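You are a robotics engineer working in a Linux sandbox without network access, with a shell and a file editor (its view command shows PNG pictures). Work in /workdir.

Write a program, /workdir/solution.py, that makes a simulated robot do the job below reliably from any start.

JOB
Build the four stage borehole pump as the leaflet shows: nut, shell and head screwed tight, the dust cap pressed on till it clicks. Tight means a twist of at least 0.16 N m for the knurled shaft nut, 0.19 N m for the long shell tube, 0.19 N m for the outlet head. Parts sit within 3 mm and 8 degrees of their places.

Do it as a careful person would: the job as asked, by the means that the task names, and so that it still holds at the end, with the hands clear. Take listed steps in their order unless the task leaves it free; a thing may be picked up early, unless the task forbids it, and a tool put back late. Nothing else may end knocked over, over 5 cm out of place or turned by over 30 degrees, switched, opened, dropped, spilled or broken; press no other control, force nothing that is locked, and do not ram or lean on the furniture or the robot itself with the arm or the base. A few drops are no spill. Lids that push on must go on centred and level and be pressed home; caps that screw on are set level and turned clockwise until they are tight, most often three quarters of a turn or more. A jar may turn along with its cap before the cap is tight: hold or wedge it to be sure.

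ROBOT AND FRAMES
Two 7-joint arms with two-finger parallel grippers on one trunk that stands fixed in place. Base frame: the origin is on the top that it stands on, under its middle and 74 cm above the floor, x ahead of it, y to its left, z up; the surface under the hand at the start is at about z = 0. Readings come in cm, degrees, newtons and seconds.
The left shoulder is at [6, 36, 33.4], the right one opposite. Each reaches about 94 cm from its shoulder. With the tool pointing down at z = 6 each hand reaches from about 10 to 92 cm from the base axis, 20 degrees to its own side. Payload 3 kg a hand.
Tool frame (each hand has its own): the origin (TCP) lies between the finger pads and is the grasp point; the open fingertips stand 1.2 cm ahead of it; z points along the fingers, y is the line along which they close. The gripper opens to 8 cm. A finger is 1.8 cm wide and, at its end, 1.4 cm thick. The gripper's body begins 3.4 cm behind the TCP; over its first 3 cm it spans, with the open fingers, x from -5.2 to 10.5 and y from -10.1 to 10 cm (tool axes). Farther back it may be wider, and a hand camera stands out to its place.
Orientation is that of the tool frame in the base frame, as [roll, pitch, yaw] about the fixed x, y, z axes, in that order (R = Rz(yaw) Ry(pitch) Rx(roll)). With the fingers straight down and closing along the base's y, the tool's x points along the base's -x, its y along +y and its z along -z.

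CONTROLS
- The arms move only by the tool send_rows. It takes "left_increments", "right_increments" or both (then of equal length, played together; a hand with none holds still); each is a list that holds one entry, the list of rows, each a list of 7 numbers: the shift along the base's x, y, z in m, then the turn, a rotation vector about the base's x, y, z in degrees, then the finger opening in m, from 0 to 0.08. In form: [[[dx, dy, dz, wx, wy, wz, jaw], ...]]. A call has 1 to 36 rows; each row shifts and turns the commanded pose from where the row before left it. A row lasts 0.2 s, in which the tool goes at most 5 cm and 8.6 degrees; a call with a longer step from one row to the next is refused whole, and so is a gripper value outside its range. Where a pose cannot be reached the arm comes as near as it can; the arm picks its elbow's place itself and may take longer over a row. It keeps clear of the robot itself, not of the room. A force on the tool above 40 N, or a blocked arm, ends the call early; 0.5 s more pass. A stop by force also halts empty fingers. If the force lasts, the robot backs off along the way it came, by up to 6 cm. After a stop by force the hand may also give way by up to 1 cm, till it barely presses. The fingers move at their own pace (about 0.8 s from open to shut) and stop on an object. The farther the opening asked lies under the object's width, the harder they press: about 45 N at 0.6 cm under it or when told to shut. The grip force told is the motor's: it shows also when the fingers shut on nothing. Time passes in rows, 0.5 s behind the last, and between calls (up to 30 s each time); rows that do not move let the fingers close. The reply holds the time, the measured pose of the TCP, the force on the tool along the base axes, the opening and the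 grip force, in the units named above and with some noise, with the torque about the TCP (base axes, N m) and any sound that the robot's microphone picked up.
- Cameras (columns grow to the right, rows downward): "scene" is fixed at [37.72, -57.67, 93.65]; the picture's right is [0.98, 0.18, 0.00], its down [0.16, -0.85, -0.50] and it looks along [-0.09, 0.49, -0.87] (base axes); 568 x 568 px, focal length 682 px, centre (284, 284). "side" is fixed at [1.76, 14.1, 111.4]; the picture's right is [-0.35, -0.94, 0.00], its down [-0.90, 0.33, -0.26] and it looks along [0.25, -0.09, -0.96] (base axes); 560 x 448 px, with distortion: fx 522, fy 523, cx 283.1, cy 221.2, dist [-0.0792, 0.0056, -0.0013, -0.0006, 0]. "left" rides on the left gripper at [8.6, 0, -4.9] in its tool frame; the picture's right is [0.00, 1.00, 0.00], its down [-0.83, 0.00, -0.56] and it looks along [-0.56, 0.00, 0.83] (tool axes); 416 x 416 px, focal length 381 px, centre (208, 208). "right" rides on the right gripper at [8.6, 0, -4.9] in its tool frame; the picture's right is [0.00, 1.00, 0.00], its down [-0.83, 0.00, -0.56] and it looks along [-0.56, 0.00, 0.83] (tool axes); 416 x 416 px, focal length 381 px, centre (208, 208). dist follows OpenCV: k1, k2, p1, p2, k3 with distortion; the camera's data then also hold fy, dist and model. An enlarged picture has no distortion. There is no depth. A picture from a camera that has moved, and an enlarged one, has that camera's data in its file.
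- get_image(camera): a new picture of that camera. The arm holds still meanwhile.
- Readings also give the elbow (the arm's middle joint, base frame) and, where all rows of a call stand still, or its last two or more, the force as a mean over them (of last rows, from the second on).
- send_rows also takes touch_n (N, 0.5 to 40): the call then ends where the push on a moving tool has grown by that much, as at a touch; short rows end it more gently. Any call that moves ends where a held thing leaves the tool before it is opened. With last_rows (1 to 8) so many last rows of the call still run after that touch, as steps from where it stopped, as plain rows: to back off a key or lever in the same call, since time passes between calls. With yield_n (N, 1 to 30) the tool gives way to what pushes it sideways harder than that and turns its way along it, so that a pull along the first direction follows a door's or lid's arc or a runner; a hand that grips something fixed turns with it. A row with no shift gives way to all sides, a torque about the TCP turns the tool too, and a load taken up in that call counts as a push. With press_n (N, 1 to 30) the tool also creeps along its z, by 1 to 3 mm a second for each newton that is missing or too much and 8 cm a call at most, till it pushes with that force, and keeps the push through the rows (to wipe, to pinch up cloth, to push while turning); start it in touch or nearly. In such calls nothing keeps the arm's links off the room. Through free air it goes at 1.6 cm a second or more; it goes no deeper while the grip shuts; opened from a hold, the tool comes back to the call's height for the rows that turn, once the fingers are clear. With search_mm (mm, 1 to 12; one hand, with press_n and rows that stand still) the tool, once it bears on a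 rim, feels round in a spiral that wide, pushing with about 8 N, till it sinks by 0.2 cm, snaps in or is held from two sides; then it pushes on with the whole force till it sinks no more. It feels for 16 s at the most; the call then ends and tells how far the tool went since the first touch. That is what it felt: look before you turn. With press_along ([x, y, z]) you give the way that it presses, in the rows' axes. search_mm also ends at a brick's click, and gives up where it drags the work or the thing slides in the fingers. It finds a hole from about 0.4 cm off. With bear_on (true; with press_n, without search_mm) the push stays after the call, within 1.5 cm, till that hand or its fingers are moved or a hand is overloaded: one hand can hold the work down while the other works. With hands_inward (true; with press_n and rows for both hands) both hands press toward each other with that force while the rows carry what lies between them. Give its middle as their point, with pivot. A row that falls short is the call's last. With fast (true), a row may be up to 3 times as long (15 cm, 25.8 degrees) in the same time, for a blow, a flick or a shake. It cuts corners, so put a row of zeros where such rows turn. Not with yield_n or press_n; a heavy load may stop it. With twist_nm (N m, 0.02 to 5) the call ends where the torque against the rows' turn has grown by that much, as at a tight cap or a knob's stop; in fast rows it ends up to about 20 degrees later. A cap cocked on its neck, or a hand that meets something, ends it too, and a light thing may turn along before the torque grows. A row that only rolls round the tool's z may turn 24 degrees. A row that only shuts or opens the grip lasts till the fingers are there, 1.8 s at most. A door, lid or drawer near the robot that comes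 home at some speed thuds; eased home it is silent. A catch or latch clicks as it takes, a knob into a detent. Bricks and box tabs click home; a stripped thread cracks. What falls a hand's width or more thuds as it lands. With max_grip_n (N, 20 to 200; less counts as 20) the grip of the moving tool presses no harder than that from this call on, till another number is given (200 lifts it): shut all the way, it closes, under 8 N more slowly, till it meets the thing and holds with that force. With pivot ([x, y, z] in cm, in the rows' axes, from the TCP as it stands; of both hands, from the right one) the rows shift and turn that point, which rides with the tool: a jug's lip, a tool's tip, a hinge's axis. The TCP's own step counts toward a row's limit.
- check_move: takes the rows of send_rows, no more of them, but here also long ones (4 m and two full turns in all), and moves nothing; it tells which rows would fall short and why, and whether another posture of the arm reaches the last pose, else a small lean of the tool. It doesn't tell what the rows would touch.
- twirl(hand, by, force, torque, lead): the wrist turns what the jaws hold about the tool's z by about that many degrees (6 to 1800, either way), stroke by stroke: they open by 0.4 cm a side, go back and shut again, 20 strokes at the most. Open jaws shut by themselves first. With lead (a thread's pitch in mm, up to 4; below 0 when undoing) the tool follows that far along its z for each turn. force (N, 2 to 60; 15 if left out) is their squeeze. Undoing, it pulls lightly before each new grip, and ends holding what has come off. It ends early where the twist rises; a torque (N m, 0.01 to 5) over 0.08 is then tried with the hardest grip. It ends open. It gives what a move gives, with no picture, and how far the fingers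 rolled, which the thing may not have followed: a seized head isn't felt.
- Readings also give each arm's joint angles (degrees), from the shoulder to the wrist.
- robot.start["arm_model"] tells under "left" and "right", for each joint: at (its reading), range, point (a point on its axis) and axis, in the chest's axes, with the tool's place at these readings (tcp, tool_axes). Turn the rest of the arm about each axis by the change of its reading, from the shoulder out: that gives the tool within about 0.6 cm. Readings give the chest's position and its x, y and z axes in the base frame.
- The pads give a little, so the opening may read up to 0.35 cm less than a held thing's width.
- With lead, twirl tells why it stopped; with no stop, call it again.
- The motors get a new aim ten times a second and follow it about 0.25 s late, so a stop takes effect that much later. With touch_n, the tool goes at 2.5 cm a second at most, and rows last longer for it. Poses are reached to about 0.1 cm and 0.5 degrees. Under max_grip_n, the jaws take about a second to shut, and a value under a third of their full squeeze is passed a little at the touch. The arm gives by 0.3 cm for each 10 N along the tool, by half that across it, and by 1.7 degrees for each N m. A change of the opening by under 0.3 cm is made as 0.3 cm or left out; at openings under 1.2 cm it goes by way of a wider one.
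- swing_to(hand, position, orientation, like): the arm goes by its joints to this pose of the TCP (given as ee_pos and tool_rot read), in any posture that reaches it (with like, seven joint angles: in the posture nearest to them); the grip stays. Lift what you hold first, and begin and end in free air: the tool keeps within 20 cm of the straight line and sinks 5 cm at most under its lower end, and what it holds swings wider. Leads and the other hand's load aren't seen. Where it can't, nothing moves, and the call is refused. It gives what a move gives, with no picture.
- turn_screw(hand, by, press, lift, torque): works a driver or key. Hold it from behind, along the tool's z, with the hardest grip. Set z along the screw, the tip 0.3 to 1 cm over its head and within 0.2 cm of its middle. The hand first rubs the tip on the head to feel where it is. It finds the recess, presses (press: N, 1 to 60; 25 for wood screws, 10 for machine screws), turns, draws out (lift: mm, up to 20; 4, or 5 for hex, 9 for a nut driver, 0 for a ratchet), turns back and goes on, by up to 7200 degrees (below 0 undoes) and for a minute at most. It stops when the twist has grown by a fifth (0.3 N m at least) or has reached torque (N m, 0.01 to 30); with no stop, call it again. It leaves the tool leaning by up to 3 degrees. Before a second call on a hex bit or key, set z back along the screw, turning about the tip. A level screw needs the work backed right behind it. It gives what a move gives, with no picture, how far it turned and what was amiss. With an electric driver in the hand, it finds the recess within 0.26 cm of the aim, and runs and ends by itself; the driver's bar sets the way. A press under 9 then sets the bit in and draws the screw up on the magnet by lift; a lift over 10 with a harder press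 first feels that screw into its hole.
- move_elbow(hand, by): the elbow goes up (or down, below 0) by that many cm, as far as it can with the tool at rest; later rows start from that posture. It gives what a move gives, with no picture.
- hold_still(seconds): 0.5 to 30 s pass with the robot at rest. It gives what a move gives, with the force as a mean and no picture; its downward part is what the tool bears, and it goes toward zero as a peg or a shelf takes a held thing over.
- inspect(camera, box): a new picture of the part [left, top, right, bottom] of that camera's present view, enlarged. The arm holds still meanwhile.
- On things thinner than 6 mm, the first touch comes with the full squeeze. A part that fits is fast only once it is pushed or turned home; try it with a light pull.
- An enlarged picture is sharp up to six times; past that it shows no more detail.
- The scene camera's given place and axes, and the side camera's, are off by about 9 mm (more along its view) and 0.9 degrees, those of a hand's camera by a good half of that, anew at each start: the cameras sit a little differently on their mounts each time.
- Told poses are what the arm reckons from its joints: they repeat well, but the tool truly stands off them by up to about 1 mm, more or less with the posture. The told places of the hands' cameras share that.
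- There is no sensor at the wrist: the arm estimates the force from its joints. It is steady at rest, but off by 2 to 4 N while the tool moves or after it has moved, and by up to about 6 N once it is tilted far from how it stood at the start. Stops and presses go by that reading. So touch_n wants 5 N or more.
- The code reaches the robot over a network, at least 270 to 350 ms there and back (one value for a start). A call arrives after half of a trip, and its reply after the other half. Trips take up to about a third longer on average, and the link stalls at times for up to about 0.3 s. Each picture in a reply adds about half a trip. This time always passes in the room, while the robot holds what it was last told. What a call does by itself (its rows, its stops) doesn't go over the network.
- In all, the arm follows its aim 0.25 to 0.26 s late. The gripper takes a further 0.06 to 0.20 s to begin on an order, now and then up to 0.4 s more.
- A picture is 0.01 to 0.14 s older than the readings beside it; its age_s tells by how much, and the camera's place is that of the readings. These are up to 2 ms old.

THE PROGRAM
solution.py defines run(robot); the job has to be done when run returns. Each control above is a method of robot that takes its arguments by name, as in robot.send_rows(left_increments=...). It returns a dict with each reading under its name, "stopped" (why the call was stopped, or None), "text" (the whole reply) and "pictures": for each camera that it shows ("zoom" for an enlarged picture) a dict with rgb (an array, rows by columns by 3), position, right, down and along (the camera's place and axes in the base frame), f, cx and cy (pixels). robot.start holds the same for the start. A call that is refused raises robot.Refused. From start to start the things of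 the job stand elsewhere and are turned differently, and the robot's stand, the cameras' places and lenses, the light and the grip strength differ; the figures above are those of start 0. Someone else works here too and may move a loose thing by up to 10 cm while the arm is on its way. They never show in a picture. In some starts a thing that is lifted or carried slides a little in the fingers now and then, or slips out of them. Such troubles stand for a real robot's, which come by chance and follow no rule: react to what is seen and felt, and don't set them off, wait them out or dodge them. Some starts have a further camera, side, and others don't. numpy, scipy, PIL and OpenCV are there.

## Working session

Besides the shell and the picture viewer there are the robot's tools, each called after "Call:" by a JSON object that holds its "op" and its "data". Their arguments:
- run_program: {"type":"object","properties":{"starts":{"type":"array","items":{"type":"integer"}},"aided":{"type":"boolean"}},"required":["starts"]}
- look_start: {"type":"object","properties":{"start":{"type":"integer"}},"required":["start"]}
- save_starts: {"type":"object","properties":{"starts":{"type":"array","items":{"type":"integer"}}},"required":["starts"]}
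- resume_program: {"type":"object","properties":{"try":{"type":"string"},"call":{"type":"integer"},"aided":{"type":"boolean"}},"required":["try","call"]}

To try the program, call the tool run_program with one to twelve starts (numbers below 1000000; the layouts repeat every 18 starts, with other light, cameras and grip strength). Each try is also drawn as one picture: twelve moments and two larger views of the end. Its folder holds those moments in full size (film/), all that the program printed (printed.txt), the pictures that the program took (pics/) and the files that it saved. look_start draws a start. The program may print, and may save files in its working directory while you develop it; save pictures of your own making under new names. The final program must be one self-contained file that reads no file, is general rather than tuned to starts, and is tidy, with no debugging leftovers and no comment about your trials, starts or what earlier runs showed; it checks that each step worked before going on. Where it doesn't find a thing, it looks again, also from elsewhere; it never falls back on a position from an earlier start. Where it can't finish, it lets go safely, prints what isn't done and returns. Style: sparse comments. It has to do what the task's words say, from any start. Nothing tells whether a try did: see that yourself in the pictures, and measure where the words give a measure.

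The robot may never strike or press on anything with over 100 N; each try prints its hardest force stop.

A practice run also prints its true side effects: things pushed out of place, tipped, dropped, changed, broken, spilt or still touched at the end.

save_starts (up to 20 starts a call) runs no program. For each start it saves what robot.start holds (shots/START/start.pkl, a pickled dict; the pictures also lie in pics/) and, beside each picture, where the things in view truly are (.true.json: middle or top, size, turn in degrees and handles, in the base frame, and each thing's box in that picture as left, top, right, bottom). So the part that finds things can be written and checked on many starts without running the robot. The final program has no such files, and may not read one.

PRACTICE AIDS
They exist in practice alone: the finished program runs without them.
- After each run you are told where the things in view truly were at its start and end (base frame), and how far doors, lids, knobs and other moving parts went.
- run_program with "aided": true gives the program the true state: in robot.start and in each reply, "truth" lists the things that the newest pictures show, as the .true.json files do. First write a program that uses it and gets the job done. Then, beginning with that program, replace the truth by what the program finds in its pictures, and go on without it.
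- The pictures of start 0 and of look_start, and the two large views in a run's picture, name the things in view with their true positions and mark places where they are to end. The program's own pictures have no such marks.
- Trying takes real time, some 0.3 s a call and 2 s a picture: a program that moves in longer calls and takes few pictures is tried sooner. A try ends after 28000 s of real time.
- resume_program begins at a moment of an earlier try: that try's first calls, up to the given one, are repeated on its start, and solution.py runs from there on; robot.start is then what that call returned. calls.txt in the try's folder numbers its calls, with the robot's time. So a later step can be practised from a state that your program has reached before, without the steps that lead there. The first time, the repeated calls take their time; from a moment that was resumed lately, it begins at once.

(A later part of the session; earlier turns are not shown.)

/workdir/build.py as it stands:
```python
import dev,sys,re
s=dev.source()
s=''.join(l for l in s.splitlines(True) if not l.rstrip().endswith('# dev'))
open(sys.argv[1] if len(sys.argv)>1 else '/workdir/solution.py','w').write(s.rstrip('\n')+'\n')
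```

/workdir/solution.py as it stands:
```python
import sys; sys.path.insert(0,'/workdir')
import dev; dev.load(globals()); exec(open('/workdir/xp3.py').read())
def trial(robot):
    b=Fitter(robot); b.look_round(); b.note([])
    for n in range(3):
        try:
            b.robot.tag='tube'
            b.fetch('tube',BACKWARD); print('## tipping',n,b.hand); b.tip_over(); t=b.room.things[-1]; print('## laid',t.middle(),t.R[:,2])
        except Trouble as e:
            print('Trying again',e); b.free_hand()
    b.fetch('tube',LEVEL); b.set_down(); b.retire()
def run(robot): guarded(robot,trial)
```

```bash
cd /workdir; sed -n 270,420p src/j_job.py; grep -n "BACKWARD\|^STEEP\|^LEVEL" src/*.py | head; grep -v 'head pan' runs/061_start213/my/log.txt | cut -c1-200 | sed -n 1,70p | grep -vE '^\s*[0-9]+ ' | head -40
```

```text
        """Screws the held part down; tells whether it got tight."""
        _, seat, lead, torque = THREADS[kind]
        for _ in range(8):
            self.centre_hand()
            left = np.clip((self.height() - seat) / lead * 3600 + 360, 360, 1080)
            reply = self.call('twirl', hand=self.hand, by=float(left), force=20, torque=torque, lead=lead)
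            self.aim[self.hand] = self.pose(self.hand)
            print('twirled', kind, round(self.height(), 2))  # dev
            if (reply['stopped'] or 'twist' in reply['text'] or self.height() < seat - 0.2) and self.withstands():
                self.withdraw()
                if not self.confirm(kind, seat):
                    raise Trouble(f'the {kind} is tight, but not in its place')
                return True
            if self.height() < seat - 0.35:
                break
        return False

    def set_on_thread(self, kind):
        start, seat = THREADS[kind][:2]
        for _ in range(4):
            if self.insert(kind, LEVEL, lambda: (start - 0.9, start + 0.25)):
                return
            self.reclaim(kind, seat)
        raise Trouble(f'the {kind} keeps slipping')

    def screw_on(self, kind):
        self.set_on_thread(kind)
        if not self.tighten(kind):
            raise Trouble(f'the {kind} does not get tight')

    def unscrew_tube(self):
        hand, (_, seat, lead, _) = self.hand, THREADS['tube']
        self.reach_for('tube', seat)
        for _ in range(4):
            self.centre_hand()
            self.call('twirl', hand=hand, by=-1260, force=25, torque=1.5, lead=-lead)
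            self.aim[hand] = self.pose(hand)
            self.grip(hand, 0, max_grip_n=200)
            if not self.rise(self.height() + 1) and self.holds():
                break
        else:
            raise Trouble('the tube does not come off')
        self.note(self.fitted[:-1])
        self.lift_off()

    def fit_head(self):
        """Only one end of the tube takes the head, and both look alike: where the head sinks in flush, the tube is reversed."""
        start, flush = THREADS['head'][:2]
        self.set_on_thread('head')
        if self.height() > (start + flush) / 2:
            if self.tighten('head'):
                return
            self.sink(flush)
        print('The tube has to be reversed.')
        self.lift_off()
        if self.missing()['head']:
            self.reclaim('head', flush)
        self.reversals += 1
        if self.reversals > 4:
            raise Trouble('the head finds no thread in the tube')
        self.unscrew_tube()
        if self.missing()['tube']:
            self.reclaim('tube', THREADS['tube'][1])
        self.fetch('tube', BACKWARD)
        self.tip_over()

    def press_cap(self):
        before = len(self.events)

        def clicked():
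            return any('snap' in event or 'click' in event for event in self.events[before:])

        for _ in range(4):
            if self.insert('cap', LEVEL, lambda: (CAP_SEAT - 0.3, CAP_SEAT + 0.45)):
                for force in CAP_PUSHES:
                    if not clicked():
                        self.rows(self.hand, [np.zeros(6)] * 8, press_n=force)
                if not clicked():
                    self.line(self.hand, self.aim[self.hand][0] - 1.3 * UP, step=0.1)
                    self.rise(self.height() + 0.05)
                self.withdraw()
            if clicked() and self.confirm('cap', CAP_SEAT):
                return
            self.reclaim('cap', CAP_SEAT)
        raise Trouble('the cap does not click on')

    def fit_next(self):
        kind, seat = ORDER[len(self.fitted)]
        if self.missing()[kind]:
            self.reclaim(kind, seat, kind != 'cap')
        elif self.missing():
            self.search(next(iter(self.missing())))
        elif kind == 'head':
            self.fit_head()
        elif kind in THREADS:
            self.screw_on(kind)
        elif kind == 'valve':
            self.put_on(kind, LEVEL, seat, lambda: (seat + 0.5, seat + 1))
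        elif kind == 'cap':
            self.press_cap()
        else:
            self.thread_on(kind, seat)

    def lower_in_place(self):
        hand, (p, _) = self.hand, self.aim[self.hand]
        self.line(hand, p * [1, 1, 0], step=0.4, touch_n=6)
        self.let_go(opening_for(self.span))
        self.line(hand, p, step=1.0, touch_n=9)

    def free_hand(self):
        """Leaves what is held on the pump or the bench."""
        if self.held and self.threaded():
            self.withdraw()
        elif self.held and self.holds():
            try:
                self.set_down()
            except Trouble:
                if self.held:
                    self.lower_in_place()
        self.held = self.load[self.hand] = None

    def build(self):
        self.look_round()
        self.note([])
        setbacks = 0
        while len(self.fitted) < len(ORDER):
            try:
                self.fit_next()
            except Trouble as trouble:
                setbacks += 1
                if setbacks > 3:
                    raise
                print(f'Trying again: {trouble}.')
                self.free_hand()

    def retire(self):
        self.free_hand()
        for hand in (self.hand, HANDS[self.hand == 'left']):
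            self.park(hand)


def run(robot):
    fitter = Fitter(robot)
    for step in (fitter.build, fitter.retire):
        try:
            step()
        except Exception as trouble:
            print(f'Stopped: {trouble}.')
            import traceback; traceback.print_exc(limit=-4, file=__import__('sys').stdout)  # dev
    left = [kind for kind, _ in ORDER[len(fitter.fitted):]]
    print('Not fitted: ' + ', '.join(left) + '.' if left else 'The pump is built.')
src/i_hands.py:4:LEVEL = {0: 0.0}
src/i_hands.py:5:STEEP = {0: 0.0, 20: 0.6, -20: 0.6, 10: 0.9, -10: 0.9, 32: 1.0, -27: 1.2, 45: 1.2, 50: 1.6, -31: 1.8, 55: 2.0}
src/i_hands.py:7:BACKWARD = {-45: 0.0}
src/j_job.py:333:        self.fetch('tube', BACKWARD)
  [1] 2.7 send_rows l n9 d[-1.49, 11.72, 21.09] w[1.2, -6.9, -20.0] j8.0  -> [44.58, 36.06, 57.92] [177.7, 6.5, 159.8] F[-0.6, 0.4, 0.3] Tz-0.28 w7.99 0.1
  [2] 4.6 swing_to r dq 0  -> [43.04, -14.0, 37.34] [180.0, -29.1, -179.8] F[1.3, 0.3, -0.3] Tz0.01 w7.99 0.1
  [3] 6.0 hold_still r  {'seconds': 0.5} -> [43.06, -14.03, 37.32] [180.0, -29.2, -179.8] F[1.4, 0.1, -0.3] Tz0.03 w7.99 0.0
  [4] get_image right 
  [5] 9.2 swing_to r dq 1  -> [45.11, -42.05, 37.39] [-179.9, -29.1, 179.9] F[0.1, 0.7, -1.1] Tz0.04 w7.99 0.1
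  [6] 10.5 hold_still r  {'seconds': 0.5} -> [45.13, -42.01, 37.38] [-179.9, -29.1, 179.9] F[0.1, 0.6, -1.1] Tz0.04 w7.99 0.0
  [7] get_image right 
  [8] 13.9 swing_to r dq 1  -> [16.49, -44.97, 37.35] [-179.8, -29.0, 119.9] F[1.6, 0.6, -0.6] Tz-0.04 w7.99 0.0
  [9] 15.2 hold_still r  {'seconds': 0.5} -> [16.53, -44.96, 37.34] [-179.8, -29.1, 120.0] F[1.7, 0.6, -0.6] Tz-0.03 w7.99 0.1
  [10] get_image right 
  [11] 20.4 swing_to r dq 2  -> [10.58, -13.02, 37.37] [-180.0, -29.2, -120.0] F[-0.8, -0.3, 0.0] Tz0.07 w7.99 0.1
  [12] 21.8 hold_still r  {'seconds': 0.5} -> [10.59, -13.03, 37.37] [-180.0, -29.2, -120.0] F[-0.8, -0.4, 0.0] Tz0.07 w7.99 0.0
  [13] get_image right 
  [14] 25.0 send_rows r n7 d[1.45, 19.72, -0.71] w[12.7, -3.4, 29.9] j8.0  -> [12.01, 6.77, 36.66] [179.9, -16.3, -89.7] F[-0.4, 0.4, -0.6] Tz0.03 w7.99 0.1
  [15] 26.4 hold_still r  {'seconds': 0.5} -> [12.03, 6.74, 36.67] [179.9, -16.2, -89.8] F[-0.4, 0.3, -0.6] Tz0.03 w7.99 0.0
  [16] get_image right 
  [17] 31.5 swing_to r dq 0  -> [39.38, -49.51, 40.04] [-179.9, 0.0, 157.9] F[0.0, 1.5, -0.6] Tz-0.04 w7.99 0.0
  [18] 33.2 swing_to r dq 0  -> [36.1, -61.3, 41.55] [-179.9, 0.0, 139.8] F[-0.1, -0.4, -0.7] Tz-0.05 w7.99 0.1
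  [19] 36.1 swing_to l dq 0  -> [41.97, 34.55, 31.21] [180.0, 5.8, 89.9] F[-0.7, 1.4, 0.8] Tz-0.19 w7.99 0.2
  [20] 37.5 hold_still l  {'seconds': 0.5} -> [41.97, 34.54, 31.22] [180.0, 5.8, 90.0] F[-0.7, 1.3, 0.8] Tz-0.21 w7.99 0.0
  [21] get_image left 
  [22] 40.0 swing_to l dq 3  -> [43.48, 41.05, 37.39] [-180.0, -29.2, 59.8] F[-2.3, -1.2, 0.3] Tz-0.18 w7.99 0.0
  [23] 41.4 hold_still l  {'seconds': 0.5} -> [43.47, 41.04, 37.39] [179.9, -29.2, 60.0] F[-2.3, -1.2, 0.4] Tz-0.19 w7.99 0.0
  [24] get_image left 
  [25] 44.1 send_rows l n3 d[-1.57, -6.82, 2.99] w[-0.1, -0.0, -0.0] j8.0  -> [41.87, 34.2, 40.34] [179.9, -29.3, 60.0] F[-0.9, 0.8, 0.4] Tz-0.26 w7.99 0.1
  [26] 46.0 swing_to l dq 3  -> [22.5, 41.06, 37.35] [179.8, -29.2, 120.3] F[-1.0, -0.9, 2.5] Tz-0.07 w7.99 0.0
  [27] 47.4 hold_still l  {'seconds': 0.5} -> [22.55, 41.05, 37.35] [-180.0, -29.2, 120.1] F[-1.1, -0.9, 2.1] Tz-0.09 w7.99 0.0
  [28] get_image left 
  [29] 56.1 swing_to l dq 0  -> [39.36, 22.5, 25.96] [-179.9, -0.1, 158.2] F[-0.8, 0.7, 0.9] Tz0.03 w7.99 0.0
  [30] 59.4 swing_to l dq 4  -> [39.07, 3.63, 21.69] [-180.0, 0.1, -134.2] F[0.1, 0.4, 0.0] Tz-0.07 w7.99 0.1
  [31] 60.8 hold_still l  {'seconds': 0.5} -> [39.06, 3.64, 21.68] [-180.0, 0.1, -134.3] F[0.2, 0.5, 0.2] Tz-0.05 w7.99 0.1
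  [32] inspect left 
  [33] 64.5 swing_to l dq 4  -> [39.06, 3.66, 34.25] [179.9, -24.9, 135.6] F[-1.6, 0.7, 1.1] Tz0.02 w7.99 0.1
  [34] 65.9 hold_still l  {'seconds': 0.5} -> [39.07, 3.65, 34.24] [179.8, -24.9, 135.7] F[-1.6, 0.7, 1.2] Tz0.0 w7.99 0.1
  [35] inspect left 
  [36] 69.6 swing_to l dq 4  -> [39.08, 3.63, 21.67] [-179.8, -0.2, 45.7] F[-0.7, 0.6, 0.4] Tz-0.08 w7.99 0.2
  [37] 71.1 hold_still l  {'seconds': 0.5} -> [39.08, 3.61, 21.66] [180.0, 0.0, 45.6] F[-1.1, 0.7, -0.1] Tz-0.19 w7.99 0.0
  [38] inspect left 
  [39] 74.5 send_rows l n10 d[-4.32, 9.02, -0.5] w[-23.1, 3.8, 69.1] j8.0  -> [34.77, 12.68, 21.15] [-179.8, 22.2, 115.8] F[-0.1, -0.1, 0.3] Tz-0.1 w7.99 0.1
  [40] 75.9 hold_still l  {'seconds': 0.5} -> [34.77, 12.65, 21.19] [-179.9, 22.1, 115.6] F[0.0, -0.3, 0.0] Tz-0.06 w7.99 0.0
```

```bash
cd /workdir; python3 build.py; python3 -m py_compile solution.py && echo ok; awk 'length>140' solution.py | wc -l; grep -c '# dev' solution.py; wc -l solution.py; cp solution.py keep/sol_d.py; rm -rf keep/src_d; cp -r src keep/src_d; diff keep/sol_c.py solution.py | wc -l; python3 -m pyflakes solution.py 2>&1 | head
```

```text
ok
0
0
2121 solution.py
147
python3.13: No module named pyflakes
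```

Call:
{"op": "run_program", "data": {"starts": [242,243,244,245,246,247,248,249,250,251,252,253]}}

```text
start 242: the program ran to its end; ended at 2988 s after 1049 calls; force stops 1, the hardest at 40 N; side effects: none; picture: runs/062_start242/film.png
truly, at the start (base frame, cm): strainer sleeve middle [25.5, 6.7, 1.4], turned 22.0 degrees; stage bowl middle [29.7, 15.6, 0.8], turned 132.0 degrees; stage impeller middle [18.1, 1.9, 0.9], turned -166.0 degrees; diffuser plate middle [9.2, 8.8, 0.5], turned 44.0 degrees; stage bowl middle [26.7, 26.4, 0.8], turned -106.0 degrees; stage impeller middle [44.9, -28.6, 0.9], turned -132.0 degrees; diffuser plate middle [49.2, 7.3, 0.5], turned 176.0 degrees; stage bowl middle [41.8, 35.4, 0.8], turned -172.0 degrees; stage impeller middle [40.8, -5.5, 0.9], turned -151.0 degrees; diffuser plate middle [33.6, -24.5, 0.5], turned 74.0 degrees; stage bowl middle [38.7, 16.7, 0.8], turned -166.0 degrees; stage impeller middle [25.0, -1.3, 0.9], turned -152.0 degrees; diffuser plate middle [21.0, -14.3, 0.5], turned -173.0 degrees; top bearing middle [22.2, -28.9, 0.7], turned 47.0 degrees; check valve middle [48.9, -9.1, 2.1], turned 10.0 degrees; knurled shaft nut middle [43.9, 26.2, 0.6], turned 25.0 degrees
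truly, at the end (base frame, cm): strainer sleeve middle [38.5, 4.0, 4.4], turned 3.0 degrees; stage bowl middle [38.5, 4.0, 7.6], turned 131.0 degrees; stage impeller middle [38.5, 4.0, 8.2], turned 149.0 degrees; diffuser plate middle [38.5, 4.0, 13.0], turned 24.0 degrees; stage bowl middle [38.5, 4.0, 11.9], turned -121.0 degrees; stage impeller middle [38.5, 4.0, 12.6], turned -148.0 degrees; diffuser plate middle [38.5, 4.0, 15.2], turned 167.0 degrees; stage bowl middle [38.5, 4.0, 14.1], turned 59.0 degrees; stage impeller middle [38.5, 4.0, 14.7], turned -151.0 degrees; diffuser plate middle [38.5, 4.0, 8.7], turned 135.0 degrees; stage bowl middle [38.5, 4.0, 9.8], turned 165.0 degrees; stage impeller middle [38.5, 4.0, 10.4], turned -149.0 degrees; diffuser plate middle [38.5, 4.0, 10.8], turned 145.0 degrees; top bearing middle [38.5, 4.0, 16.2], turned 119.0 degrees; check valve middle [38.5, 4.0, 21.4], turned 30.0 degrees; knurled shaft nut middle [38.5, 4.0, 17.7], turned 6.0 degrees
Heard: thud.
The bowl slipped out on the way.
The tube has to be reversed.
The cap did not stay in the fingers.
Heard: snap.
The pump is built.

start 243: the program ran to its end; ended at 508 s after 158 calls; force stops 0; side effects: none; picture: runs/062_start243/film.png
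truly, at the start (base frame, cm): strainer sleeve middle [8.7, 17.5, 1.4], turned -60.0 degrees; stage bowl middle [17.5, 8.7, 0.8], turned 126.0 degrees; stage impeller middle [30.0, -10.5, 0.9], turned 28.0 degrees; diffuser plate middle [26.5, 47.4, 0.5], turned 165.0 degrees; stage bowl middle [29.2, 32.9, 0.8], turned -11.0 degrees; stage impeller middle [50.9, -26.7, 0.9], turned -158.0 degrees; diffuser plate middle [37.2, 25.4, 0.5], turned -149.0 degrees; stage bowl middle [19.1, 28.3, 0.8], turned -95.0 degrees; stage impeller middle [21.7, -20.8, 0.9], turned -143.0 degrees; diffuser plate middle [47.3, 8.3, 0.5], turned -166.0 degrees; stage bowl middle [40.0, 38.5, 0.8], turned -2.0 degrees; stage impeller middle [27.2, -1.3, 0.9], turned 170.0 degrees; diffuser plate middle [32.5, -21.0, 0.5], turned -75.0 degrees; top bearing middle [39.2, -6.8, 0.7], turned 70.0 degrees; check valve middle [49.9, -5.6, 2.1], turned -156.0 degrees; knurled shaft nut middle [40.2, 14.2, 0.6], turned -30.0 degrees
truly, at the end (base frame, cm): strainer sleeve middle [8.7, 17.5, 1.4], turned -60.0 degrees; stage bowl middle [17.5, 8.7, 0.8], turned 126.0 degrees; stage impeller middle [30.0, -10.5, 0.9], turned 28.0 degrees; diffuser plate middle [26.5, 47.4, 0.5], turned 165.0 degrees; stage bowl middle [29.2, 32.9, 0.8], turned -11.0 degrees; stage impeller middle [50.9, -26.7, 0.9], turned -158.0 degrees; diffuser plate middle [37.2, 25.4, 0.5], turned -149.0 degrees; stage bowl middle [19.1, 28.3, 0.8], turned -95.0 degrees; stage impeller middle [21.7, -20.8, 0.9], turned -143.0 degrees; diffuser plate middle [47.3, 8.3, 0.5], turned -166.0 degrees; stage bowl middle [40.0, 38.5, 0.8], turned -2.0 degrees; stage impeller middle [27.2, -1.3, 0.9], turned 170.0 degrees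; diffuser plate middle [32.5, -21.0, 0.5], turned -75.0 degrees; top bearing middle [39.2, -6.8, 0.7], turned 70.0 degrees; check valve middle [49.9, -5.6, 2.1], turned -156.0 degrees; knurled shaft nut middle [40.2, 14.2, 0.6], turned -30.0 degrees
Stopped: the missing tube is nowhere to be seen.
Not fitted: sleeve, bowl, impeller, diffuser, bowl, impeller, diffuser, bowl, impeller, diffuser, bowl, impeller, diffuser, bearing, nut, tube, head, valve, cap.

start 244: the program ran to its end; ended at 2141 s after 852 calls; force stops 0; side effects: none; picture: runs/062_start244/film.png
truly, at the start (base frame, cm): strainer sleeve middle [22.2, -5.0, 1.4], turned -96.0 degrees; stage bowl middle [26.1, 16.7, 0.8], turned -167.0 degrees; stage impeller middle [31.1, -5.2, 0.9], turned 171.0 degrees; diffuser plate middle [14.4, -0.9, 0.5], turned 170.0 degrees; stage bowl middle [51.4, 37.5, 0.8], turned -67.0 degrees; stage impeller middle [35.6, -15.8, 0.9], turned -119.0 degrees; diffuser plate middle [27.5, 41.3, 0.5], turned -113.0 degrees; stage bowl middle [18.4, 27.7, 0.8], turned -127.0 degrees; stage impeller middle [16.8, -24.2, 0.9], turned 62.0 degrees; diffuser plate middle [47.5, -11.5, 0.5], turned -175.0 degrees; stage bowl middle [43.7, 13.4, 0.8], turned -134.0 degrees; stage impeller middle [35.8, -36.4, 0.9], turned -105.0 degrees; diffuser plate middle [27.7, -14.1, 0.5], turned 151.0 degrees; top bearing middle [13.7, -14.4, 0.7], turned 152.0 degrees; check valve middle [47.7, 5.3, 2.1], turned -45.0 degrees; knurled shaft nut middle [37.8, -5.3, 0.6], turned -173.0 degrees
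truly, at the end (base frame, cm): strainer sleeve middle [38.5, 4.0, 4.4], turned -89.0 degrees; stage bowl middle [38.5, 4.0, 7.6], turned -154.0 degrees; stage impeller middle [38.5, 4.0, 8.2], turned 154.0 degrees; diffuser plate middle [38.5, 4.0, 10.8], turned 164.0 degrees; stage bowl middle [38.5, 4.0, 11.9], turned -146.0 degrees; stage impeller middle [38.5, 4.0, 10.4], turned -91.0 degrees; diffuser plate middle [38.5, 4.0, 13.0], turned -163.0 degrees; stage bowl middle [38.5, 4.0, 9.8], turned -107.0 degrees; stage impeller middle [38.5, 4.0, 14.7], turned 91.0 degrees; diffuser plate middle [38.5, 4.0, 15.2], turned 175.0 degrees; stage bowl middle [38.5, 4.0, 14.1], turned -145.0 degrees; stage impeller middle [38.5, 4.0, 12.6], turned -150.0 degrees; diffuser plate middle [38.5, 4.0, 8.7], turned 171.0 degrees; top bearing middle [38.5, 4.0, 16.2], turned -118.0 degrees; check valve middle [38.5, 4.0, 21.4], turned -73.0 degrees; knurled shaft nut middle [38.5, 4.0, 17.7], turned -142.0 degrees
The tube has to be reversed.
Heard: snap.
The pump is built.

start 245: the program ran to its end; ended at 2291 s after 948 calls; force stops 0; side effects: none; picture: runs/062_start245/film.png
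truly, at the start (base frame, cm): strainer sleeve middle [12.1, 0.9, 1.4], turned -6.0 degrees; stage bowl middle [8.0, 16.7, 0.8], turned -70.0 degrees; stage impeller middle [19.4, -25.8, 0.9], turned 95.0 degrees; diffuser plate middle [44.2, 27.1, 0.5], turned -165.0 degrees; stage bowl middle [21.6, 10.3, 0.8], turned -24.0 degrees; stage impeller middle [23.0, -11.6, 0.9], turned 46.0 degrees; diffuser plate middle [36.1, 33.8, 0.5], turned 50.0 degrees; stage bowl middle [18.1, 21.7, 0.8], turned 94.0 degrees; stage impeller middle [29.0, -19.3, 0.9], turned 37.0 degrees; diffuser plate middle [9.4, -16.2, 0.5], turned 173.0 degrees; stage bowl middle [34.6, 12.7, 0.8], turned 43.0 degrees; stage impeller middle [49.1, 13.6, 0.9], turned 167.0 degrees; diffuser plate middle [32.8, -42.4, 0.5], turned 13.0 degrees; top bearing middle [48.2, 3.5, 0.7], turned -63.0 degrees; check valve middle [55.3, -33.9, 2.1], turned -29.0 degrees; knurled shaft nut middle [25.0, -0.4, 0.6], turned 93.0 degrees
truly, at the end (base frame, cm): strainer sleeve middle [38.4, -6.0, 4.4], turned -15.0 degrees; stage bowl middle [38.5, -6.0, 14.1], turned -8.0 degrees; stage impeller middle [38.5, -6.0, 14.7], turned -29.0 degrees; diffuser plate middle [38.5, -6.0, 10.8], turned 142.0 degrees; stage bowl middle [38.5, -6.0, 11.9], turned 37.0 degrees; stage impeller middle [38.5, -6.0, 10.4], turned 91.0 degrees; diffuser plate middle [38.5, -6.0, 13.0], turned -9.0 degrees; stage bowl middle [38.5, -6.0, 9.8], turned 82.0 degrees; stage impeller middle [38.5, -6.0, 12.6], turned 33.0 degrees; diffuser plate middle [38.5, -6.0, 15.2], turned 105.0 degrees; stage bowl middle [38.5, -6.0, 7.6], turned 3.0 degrees; stage impeller middle [38.5, -6.0, 8.2], turned 148.0 degrees; diffuser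 plate middle [38.5, -6.0, 8.7], turned 53.0 degrees; top bearing middle [38.5, -6.0, 16.2], turned -101.0 degrees; check valve middle [38.6, -6.0, 21.4], turned -19.0 degrees; knurled shaft nut middle [38.5, -6.0, 17.7], turned 123.0 degrees
The tube has to be reversed.
Trying again: no clear way for the left arm.
Heard: snap.
The pump is built.

start 246: the program ran to its end; ended at 2129 s after 871 calls; force stops 0; side effects: none; picture: runs/062_start246/film.png
truly, at the start (base frame, cm): strainer sleeve middle [15.6, 12.0, 1.4], turned 138.0 degrees; stage bowl middle [13.9, -4.1, 0.8], turned 14.0 degrees; stage impeller middle [49.4, 4.6, 0.9], turned 57.0 degrees; diffuser plate middle [22.9, 45.1, 0.5], turned -48.0 degrees; stage bowl middle [46.0, 51.6, 0.8], turned 179.0 degrees; stage impeller middle [24.1, -13.5, 0.9], turned 170.0 degrees; diffuser plate middle [48.0, 17.2, 0.5], turned -167.0 degrees; stage bowl middle [19.4, 24.0, 0.8], turned 173.0 degrees; stage impeller middle [41.8, -14.3, 0.9], turned -170.0 degrees; diffuser plate middle [10.4, -15.2, 0.5], turned -21.0 degrees; stage bowl middle [32.2, 40.4, 0.8], turned 87.0 degrees; stage impeller middle [21.6, 2.1, 0.9], turned 52.0 degrees; diffuser plate middle [32.8, -14.3, 0.5], turned -28.0 degrees; top bearing middle [32.0, 19.7, 0.7], turned 56.0 degrees; check valve middle [23.6, -20.8, 2.1], turned 56.0 degrees; knurled shaft nut middle [38.4, 26.5, 0.6], turned -106.0 degrees
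truly, at the end (base frame, cm): strainer sleeve middle [38.5, 9.0, 4.4], turned 155.0 degrees; stage bowl middle [38.4, 9.0, 11.9], turned 25.0 degrees; stage impeller middle [38.5, 9.0, 14.7], turned 95.0 degrees; diffuser plate middle [38.4, 9.0, 10.8], turned -118.0 degrees; stage bowl middle [38.4, 9.0, 9.8], turned 119.0 degrees; stage impeller middle [38.5, 9.0, 8.2], turned -150.0 degrees; diffuser plate middle [38.5, 9.0, 15.2], turned -155.0 degrees; stage bowl middle [38.5, 9.0, 14.1], turned 153.0 degrees; stage impeller middle [38.5, 9.0, 10.4], turned -151.0 degrees; diffuser plate middle [38.5, 9.0, 13.0], turned -51.0 degrees; stage bowl middle [38.5, 9.0, 7.6], turned 36.0 degrees; stage impeller middle [38.5, 9.0, 12.6], turned 90.0 degrees; diffuser plate middle [38.4, 9.0, 8.7], turned -8.0 degrees; top bearing middle [38.5, 9.0, 16.2], turned 27.0 degrees; check valve middle [38.5, 9.0, 21.4], turned -104.0 degrees; knurled shaft nut middle [38.5, 9.0, 17.7], turned -142.0 degrees
The tube has to be reversed.
Heard: snap.
The pump is built.

start 247: the program ran to its end; ended at 2253 s after 962 calls; force stops 0; side effects: none; picture: runs/062_start247/film.png
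truly, at the start (base frame, cm): strainer sleeve middle [37.9, -19.7, 1.4], turned 71.0 degrees; stage bowl middle [27.9, -13.7, 0.8], turned 156.0 degrees; stage impeller middle [49.0, -7.5, 0.9], turned -118.0 degrees; diffuser plate middle [26.4, 13.2, 0.5], turned -178.0 degrees; stage bowl middle [47.2, 15.6, 0.8], turned 28.0 degrees; stage impeller middle [24.9, -36.3, 0.9], turned 9.0 degrees; diffuser plate middle [35.3, 15.8, 0.5], turned 170.0 degrees; stage bowl middle [27.5, 26.6, 0.8], turned 36.0 degrees; stage impeller middle [20.5, -16.9, 0.9], turned -92.0 degrees; diffuser plate middle [28.5, -24.9, 0.5], turned 55.0 degrees; stage bowl middle [28.6, -2.3, 0.8], turned 91.0 degrees; stage impeller middle [20.4, -45.8, 0.9], turned 132.0 degrees; diffuser plate middle [32.6, -37.3, 0.5], turned -71.0 degrees; top bearing middle [27.2, 4.8, 0.7], turned -154.0 degrees; check valve middle [11.4, -11.5, 2.1], turned 140.0 degrees; knurled shaft nut middle [49.5, 6.8, 0.6], turned -33.0 degrees
truly, at the end (base frame, cm): strainer sleeve middle [38.5, -6.0, 4.4], turned 135.0 degrees; stage bowl middle [38.5, -6.0, 9.8], turned 157.0 degrees; stage impeller middle [38.5, -6.0, 14.7], turned -88.0 degrees; diffuser plate middle [38.5, -6.0, 13.0], turned 164.0 degrees; stage bowl middle [38.5, -6.0, 7.6], turned -64.0 degrees; stage impeller middle [38.5, -6.0, 12.6], turned 31.0 degrees; diffuser plate middle [38.5, -6.0, 8.7], turned 135.0 degrees; stage bowl middle [38.4, -6.0, 11.9], turned 148.0 degrees; stage impeller middle [38.5, -6.0, 8.2], turned -89.0 degrees; diffuser plate middle [38.4, -6.0, 15.2], turned 2.0 degrees; stage bowl middle [38.4, -6.0, 14.1], turned 88.0 degrees; stage impeller middle [38.5, -6.0, 10.4], turned -149.0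 degrees; diffuser plate middle [38.5, -6.0, 10.8], turned -32.0 degrees; top bearing middle [38.5, -6.0, 16.2], turned -142.0 degrees; check valve middle [38.6, -6.0, 21.4], turned -162.0 degrees; knurled shaft nut middle [38.5, -6.0, 17.7], turned -63.0 degrees
The diffuser did not stay in the fingers.
The head is not where it was seen.
The head did not stay in the fingers.
The tube has to be reversed.
Heard: snap.
The pump is built.

start 248: the program ran to its end; ended at 2894 s after 1184 calls; force stops 0; side effects: none; picture: runs/062_start248/film.png
truly, at the start (base frame, cm): strainer sleeve middle [16.6, -10.9, 1.4], turned -38.0 degrees; stage bowl middle [12.7, 2.7, 0.8], turned 89.0 degrees; stage impeller middle [22.9, -2.0, 0.9], turned 6.0 degrees; diffuser plate middle [48.0, 9.4, 0.5], turned -123.0 degrees; stage bowl middle [57.3, 23.6, 0.8], turned -3.0 degrees; stage impeller middle [29.5, 8.4, 0.9], turned -158.0 degrees; diffuser plate middle [19.2, 12.6, 0.5], turned -123.0 degrees; stage bowl middle [39.3, 31.3, 0.8], turned 128.0 degrees; stage impeller middle [8.1, -21.3, 0.9], turned 71.0 degrees; diffuser plate middle [34.4, -50.0, 0.5], turned -74.0 degrees; stage bowl middle [38.2, 8.1, 0.8], turned -65.0 degrees; stage impeller middle [6.2, -12.3, 0.9], turned 41.0 degrees; diffuser plate middle [39.8, -37.4, 0.5], turned 142.0 degrees; top bearing middle [24.6, -23.8, 0.7], turned 17.0 degrees; check valve middle [32.0, -25.6, 2.1], turned -31.0 degrees; knurled shaft nut middle [21.4, 20.6, 0.6], turned -65.0 degrees
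truly, at the end (base frame, cm): strainer sleeve middle [38.5, -6.0, 4.4], turned -65.0 degrees; stage bowl middle [38.5, -6.0, 7.6], turned 70.0 degrees; stage impeller middle [22.9, -2.0, 0.9], turned 6.0 degrees; diffuser plate middle [48.0, 9.4, 0.5], turned -123.0 degrees; stage bowl middle [57.3, 23.6, 0.8], turned -3.0 degrees; stage impeller middle [38.5, -6.0, 8.2], turned -149.0 degrees; diffuser plate middle [19.2, 12.6, 0.5], turned -123.0 degrees; stage bowl middle [38.6, -6.1, 9.8], turned 39.0 degrees; stage impeller middle [8.1, -21.3, 0.9], turned 71.0 degrees; diffuser plate middle [34.4, -50.0, 0.5], turned -74.0 degrees; stage bowl middle [38.2, 8.1, 0.8], turned -65.0 degrees; stage impeller middle [6.2, -12.3, 0.9], turned 41.0 degrees; diffuser plate middle [38.5, -6.0, 8.7], turned -179.0 degrees; top bearing middle [24.6, -23.8, 0.7], turned 17.0 degrees; check valve middle [32.0, -25.6, 2.1], turned -31.0 degrees; knurled shaft nut middle [21.4, 20.6, 0.6], turned -65.0 degrees
The impeller is not where it was seen.
Trying again: the missing impeller is nowhere to be seen.
Trying again: the missing impeller is nowhere to be seen.
Trying again: the missing impeller is nowhere to be seen.
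Stopped: the missing impeller is nowhere to be seen.
Not fitted: impeller, diffuser, bowl, impeller, diffuser, bowl, impeller, diffuser, bearing, nut, tube, head, valve, cap.

start 249: the program ran to its end; ended at 3064 s after 1098 calls; force stops 0; side effects: none; picture: runs/062_start249/film.png
truly, at the start (base frame, cm): strainer sleeve middle [23.6, 6.7, 1.4], turned 149.0 degrees; stage bowl middle [29.6, 15.8, 0.8], turned -138.0 degrees; stage impeller middle [36.7, -28.9, 0.9], turned -27.0 degrees; diffuser plate middle [48.8, 23.4, 0.5], turned 95.0 degrees; stage bowl middle [10.2, 15.7, 0.8], turned -173.0 degrees; stage impeller middle [29.2, -9.8, 0.9], turned -164.0 degrees; diffuser plate middle [36.4, 30.3, 0.5], turned 95.0 degrees; stage bowl middle [25.5, 23.8, 0.8], turned 91.0 degrees; stage impeller middle [38.6, -37.6, 0.9], turned 11.0 degrees; diffuser plate middle [47.7, 14.7, 0.5], turned 107.0 degrees; stage bowl middle [31.0, 47.1, 0.8], turned 22.0 degrees; stage impeller middle [26.8, -1.9, 0.9], turned 49.0 degrees; diffuser plate middle [28.1, -19.8, 0.5], turned -60.0 degrees; top bearing middle [49.1, 4.7, 0.7], turned -138.0 degrees; check valve middle [12.4, -15.3, 2.1], turned 12.0 degrees; knurled shaft nut middle [17.5, 20.6, 0.6], turned 38.0 degrees
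truly, at the end (base frame, cm): strainer sleeve middle [38.5, 4.0, 4.4], turned 158.0 degrees; stage bowl middle [38.5, 4.0, 9.8], turned -137.0 degrees; stage impeller middle [38.5, 4.0, 14.7], turned 151.0 degrees; diffuser plate middle [38.5, 4.0, 13.0], turned 17.0 degrees; stage bowl middle [38.5, 4.0, 11.9], turned -142.0 degrees; stage impeller middle [38.5, 4.0, 10.4], turned -149.0 degrees; diffuser plate middle [38.5, 4.0, 8.7], turned 86.0 degrees; stage bowl middle [38.5, 4.0, 7.6], turned 81.0 degrees; stage impeller middle [38.5, 4.0, 12.6], turned 32.0 degrees; diffuser plate middle [38.5, 4.0, 15.2], turned 99.0 degrees; stage impeller middle [38.5, 4.0, 8.2], turned 90.0 degrees; check valve middle [38.5, 4.0, 21.4], turned -38.0 degrees; knurled shaft nut middle [38.5, 4.0, 17.7], turned -150.0 degrees; long shell tube middle [38.5, 4.0, 12.6], turned -159.0 degrees; outlet head middle [38.5, 4.0, 20.6], turned -98.0 degrees; dust cap middle [38.5, 4.0, 23.3], turned -91.0 degrees
The sleeve is not where it was seen.
The tube has to be reversed.
The tube did not stay in the fingers.
Heard: snap.
The pump is built.

start 250: the program ran to its end; ended at 2053 s after 904 calls; force stops 2, the hardest at 42 N; side effects: none; picture: runs/062_start250/film.png
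truly, at the start (base frame, cm): strainer sleeve middle [50.2, 40.2, 1.4], turned -77.0 degrees; stage bowl middle [47.5, 15.7, 0.8], turned -119.0 degrees; stage impeller middle [26.4, 4.9, 0.9], turned 19.0 degrees; diffuser plate middle [17.7, 11.8, 0.5], turned -62.0 degrees; stage bowl middle [32.3, 43.8, 0.8], turned -165.0 degrees; stage impeller middle [10.4, 0.8, 0.9], turned 116.0 degrees; diffuser plate middle [33.2, 34.8, 0.5], turned -153.0 degrees; stage bowl middle [14.0, 49.4, 0.8], turned -41.0 degrees; stage impeller middle [24.5, -15.4, 0.9], turned 31.0 degrees; diffuser plate middle [31.6, -5.4, 0.5], turned -124.0 degrees; stage bowl middle [49.0, 28.4, 0.8], turned -88.0 degrees; stage impeller middle [42.8, 3.6, 0.9], turned 124.0 degrees; diffuser plate middle [22.8, -4.6, 0.5], turned -48.0 degrees; top bearing middle [21.6, 37.7, 0.7], turned -61.0 degrees; check valve middle [34.2, 25.0, 2.1], turned -35.0 degrees; knurled shaft nut middle [28.6, 54.5, 0.6], turned 122.0 degrees
truly, at the end (base frame, cm): strainer sleeve middle [38.5, 14.0, 4.4], turned 143.0 degrees; stage bowl middle [38.5, 13.9, 14.1], turned -129.0 degrees; stage impeller middle [38.5, 14.0, 10.4], turned 30.0 degrees; diffuser plate middle [38.5, 14.0, 8.7], turned -42.0 degrees; stage bowl middle [38.5, 14.0, 7.6], turned 166.0 degrees; stage impeller middle [38.5, 14.0, 14.7], turned 151.0 degrees; diffuser plate middle [38.5, 14.0, 13.0], turned 15.0 degrees; stage bowl middle [38.5, 13.9, 9.8], turned -111.0 degrees; stage impeller middle [38.5, 14.0, 8.2], turned 90.0 degrees; diffuser plate middle [38.5, 13.9, 15.2], turned -132.0 degrees; stage bowl middle [38.5, 14.0, 11.9], turned 172.0 degrees; stage impeller middle [38.5, 14.0, 12.6], turned 149.0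 degrees; diffuser plate middle [38.6, 14.0, 10.8], turned -24.0 degrees; top bearing middle [38.5, 14.0, 16.2], turned 30.0 degrees; check valve middle [38.5, 14.0, 21.4], turned -49.0 degrees; knurled shaft nut middle [38.5, 14.0, 17.7], turned 89.0 degrees
Something is in the way to the sleeve.
The sleeve is not where it was seen.
Heard: snap.
The pump is built.

start 251: the program ran to its end; ended at 1610 s after 693 calls; force stops 0; side effects: none; picture: runs/062_start251/film.png
truly, at the start (base frame, cm): strainer sleeve middle [16.5, -5.1, 1.4], turned -57.0 degrees; stage bowl middle [38.7, 14.5, 0.8], turned 173.0 degrees; stage impeller middle [27.2, -14.1, 0.9], turned -107.0 degrees; diffuser plate middle [32.0, 28.9, 0.5], turned -5.0 degrees; stage bowl middle [14.5, 8.8, 0.8], turned -168.0 degrees; stage impeller middle [49.0, -1.4, 0.9], turned -47.0 degrees; diffuser plate middle [25.7, 0.3, 0.5], turned 34.0 degrees; stage bowl middle [14.2, 18.1, 0.8], turned 51.0 degrees; stage impeller middle [31.4, -26.7, 0.9], turned -143.0 degrees; diffuser plate middle [42.2, -15.4, 0.5], turned 49.0 degrees; stage bowl middle [47.7, 9.6, 0.8], turned 51.0 degrees; stage impeller middle [37.7, -29.2, 0.9], turned 88.0 degrees; diffuser plate middle [41.0, -42.5, 0.5], turned -76.0 degrees; top bearing middle [20.9, -12.9, 0.7], turned -176.0 degrees; check valve middle [27.1, -20.0, 2.1], turned -52.0 degrees; knurled shaft nut middle [42.5, 24.4, 0.6], turned 81.0 degrees
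truly, at the end (base frame, cm): strainer sleeve middle [38.5, -1.0, 4.4], turned -73.0 degrees; stage bowl middle [38.5, -1.0, 7.6], turned 143.0 degrees; stage impeller middle [38.5, -1.0, 8.2], turned -31.0 degrees; diffuser plate middle [38.5, -1.0, 8.7], turned -25.0 degrees; stage bowl middle [38.4, -1.0, 9.8], turned -158.0 degrees; stage impeller middle [38.5, -1.0, 14.7], turned -31.0 degrees; diffuser plate middle [38.6, -1.0, 15.2], turned 4.0 degrees; stage bowl middle [38.6, -1.0, 11.9], turned 80.0 degrees; stage impeller middle [38.5, -1.0, 12.6], turned 91.0 degrees; diffuser plate middle [38.6, -1.0, 13.0], turned 97.0 degrees; stage bowl middle [38.6, -1.0, 14.1], turned -40.0 degrees; stage impeller middle [38.5, -1.0, 10.4], turned 91.0 degrees; diffuser plate middle [38.5, -1.0, 10.8], turned 112.0 degrees; top bearing middle [38.5, -1.0, 16.2], turned -145.0 degrees; check valve middle [38.5, -1.0, 21.4], turned -53.0 degrees; knurled shaft nut middle [38.5, -1.0, 17.7], turned 51.0 degrees
Something is in the way to the bowl.
The bowl is not where it was seen.
Heard: snap.
The pump is built.

start 252: the program ran to its end; ended at 2165 s after 909 calls; force stops 0; side effects: none; picture: runs/062_start252/film.png
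truly, at the start (base frame, cm): strainer sleeve middle [25.7, 20.9, 1.4], turned -80.0 degrees; stage bowl middle [11.4, -8.1, 0.8], turned 74.0 degrees; stage impeller middle [47.3, -5.7, 0.9], turned 15.0 degrees; diffuser plate middle [19.4, 36.0, 0.5], turned 58.0 degrees; stage bowl middle [27.6, 3.3, 0.8], turned -58.0 degrees; stage impeller middle [37.9, -36.4, 0.9], turned -25.0 degrees; diffuser plate middle [36.2, 25.2, 0.5], turned 114.0 degrees; stage bowl middle [35.1, 14.2, 0.8], turned 64.0 degrees; stage impeller middle [27.2, -25.3, 0.9], turned 167.0 degrees; stage bowl middle [11.3, 6.8, 0.8], turned -146.0 degrees; stage impeller middle [35.0, -4.5, 0.9], turned -165.0 degrees; diffuser plate middle [41.3, -17.5, 0.5], turned -23.0 degrees; top bearing middle [14.0, 19.0, 0.7], turned 58.0 degrees; check valve middle [32.7, -17.5, 2.1], turned -96.0 degrees; knurled shaft nut middle [40.8, -8.4, 0.6], turned -108.0 degrees; long shell tube middle [34.2, 36.4, 2.7], turned -160.0 degrees
truly, at the end (base frame, cm): strainer sleeve middle [38.5, 4.0, 4.4], turned -63.0 degrees; stage impeller middle [38.5, 4.0, 8.2], turned 30.0 degrees; stage bowl middle [38.5, 4.0, 9.8], turned -98.0 degrees; stage impeller middle [38.5, 4.0, 14.7], turned 30.0 degrees; diffuser plate middle [38.5, 4.0, 10.8], turned 94.0 degrees; stage bowl middle [38.5, 4.0, 7.6], turned 62.0 degrees; stage impeller middle [38.5, 4.0, 12.6], turned -150.0 degrees; stage bowl middle [38.5, 4.0, 14.1], turned -156.0 degrees; stage impeller middle [38.5, 4.0, 10.4], turned -150.0 degrees; diffuser plate middle [38.5, 4.0, 8.7], turned -15.0 degrees; top bearing middle [38.5, 4.0, 16.2], turned 8.0 degrees; check valve middle [38.5, 3.9, 21.4], turned -110.0 degrees; knurled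 shaft nut middle [38.5, 4.0, 17.7], turned -79.0 degrees; long shell tube middle [38.5, 4.0, 12.6], turned 131.0 degrees; outlet head middle [38.5, 4.0, 20.6], turned 138.0 degrees; dust cap middle [38.5, 4.0, 23.3], turned 20.0 degrees
The sleeve did not stay in the fingers.
The tube has to be reversed.
Heard: snap.
The pump is built.

start 253: the program ran to its end; ended at 3424 s after 1156 calls; force stops 1, the hardest at 40 N; side effects: none; picture: runs/062_start253/film.png
truly, at the start (base frame, cm): strainer sleeve middle [32.8, 7.2, 1.4], turned 2.0 degrees; stage bowl middle [21.5, -3.1, 0.8], turned -86.0 degrees; stage impeller middle [28.6, -9.3, 0.9], turned -58.0 degrees; diffuser plate middle [12.3, 6.1, 0.5], turned 83.0 degrees; stage bowl middle [20.9, 13.2, 0.8], turned -121.0 degrees; stage impeller middle [24.7, -28.8, 0.9], turned -66.0 degrees; diffuser plate middle [11.2, 18.3, 0.5], turned 33.0 degrees; stage bowl middle [22.8, 23.1, 0.8], turned 79.0 degrees; stage impeller middle [35.7, -32.5, 0.9], turned -47.0 degrees; diffuser plate middle [45.1, -43.7, 0.5], turned 41.0 degrees; stage bowl middle [32.3, 16.0, 0.8], turned 177.0 degrees; stage impeller middle [19.0, -35.9, 0.9], turned -164.0 degrees; diffuser plate middle [45.5, -21.5, 0.5], turned 111.0 degrees; top bearing middle [20.4, -13.6, 0.7], turned -29.0 degrees; check valve middle [18.4, -23.1, 2.1], turned 140.0 degrees; knurled shaft nut middle [38.9, 6.2, 0.6], turned 20.0 degrees
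truly, at the end (base frame, cm): strainer sleeve middle [38.5, -6.0, 4.4], turned 0.0 degrees; stage bowl middle [38.5, -6.0, 7.6], turned -100.0 degrees; stage impeller middle [38.5, -6.0, 8.2], turned -30.0 degrees; diffuser plate middle [38.6, -6.0, 13.0], turned 64.0 degrees; stage bowl middle [38.6, -6.0, 14.1], turned -170.0 degrees; stage impeller middle [38.5, -6.0, 12.6], turned 151.0 degrees; diffuser plate middle [38.5, -6.0, 10.8], turned 46.0 degrees; stage bowl middle [38.6, -6.0, 11.9], turned 58.0 degrees; stage impeller middle [38.5, -6.0, 10.4], turned -30.0 degrees; diffuser plate middle [38.5, -6.0, 8.7], turned 90.0 degrees; stage bowl middle [38.5, -6.0, 9.8], turned 148.0 degrees; stage impeller middle [38.5, -6.0, 14.7], turned -149.0 degrees; diffuser plate middle [38.5, -6.0, 15.2], turned 122.0 degrees; top bearing middle [38.5, -6.0, 16.2], turned -27.0 degrees; check valve middle [38.5, -6.0, 21.4], turned 30.0 degrees; long shell tube middle [38.5, -6.0, 12.6], turned 90.0 degrees
The tube has to be reversed.
The tube did not stay in the fingers.
The tube has to be reversed.
The valve slipped out on the way.
Heard: snap.
The pump is built.
```

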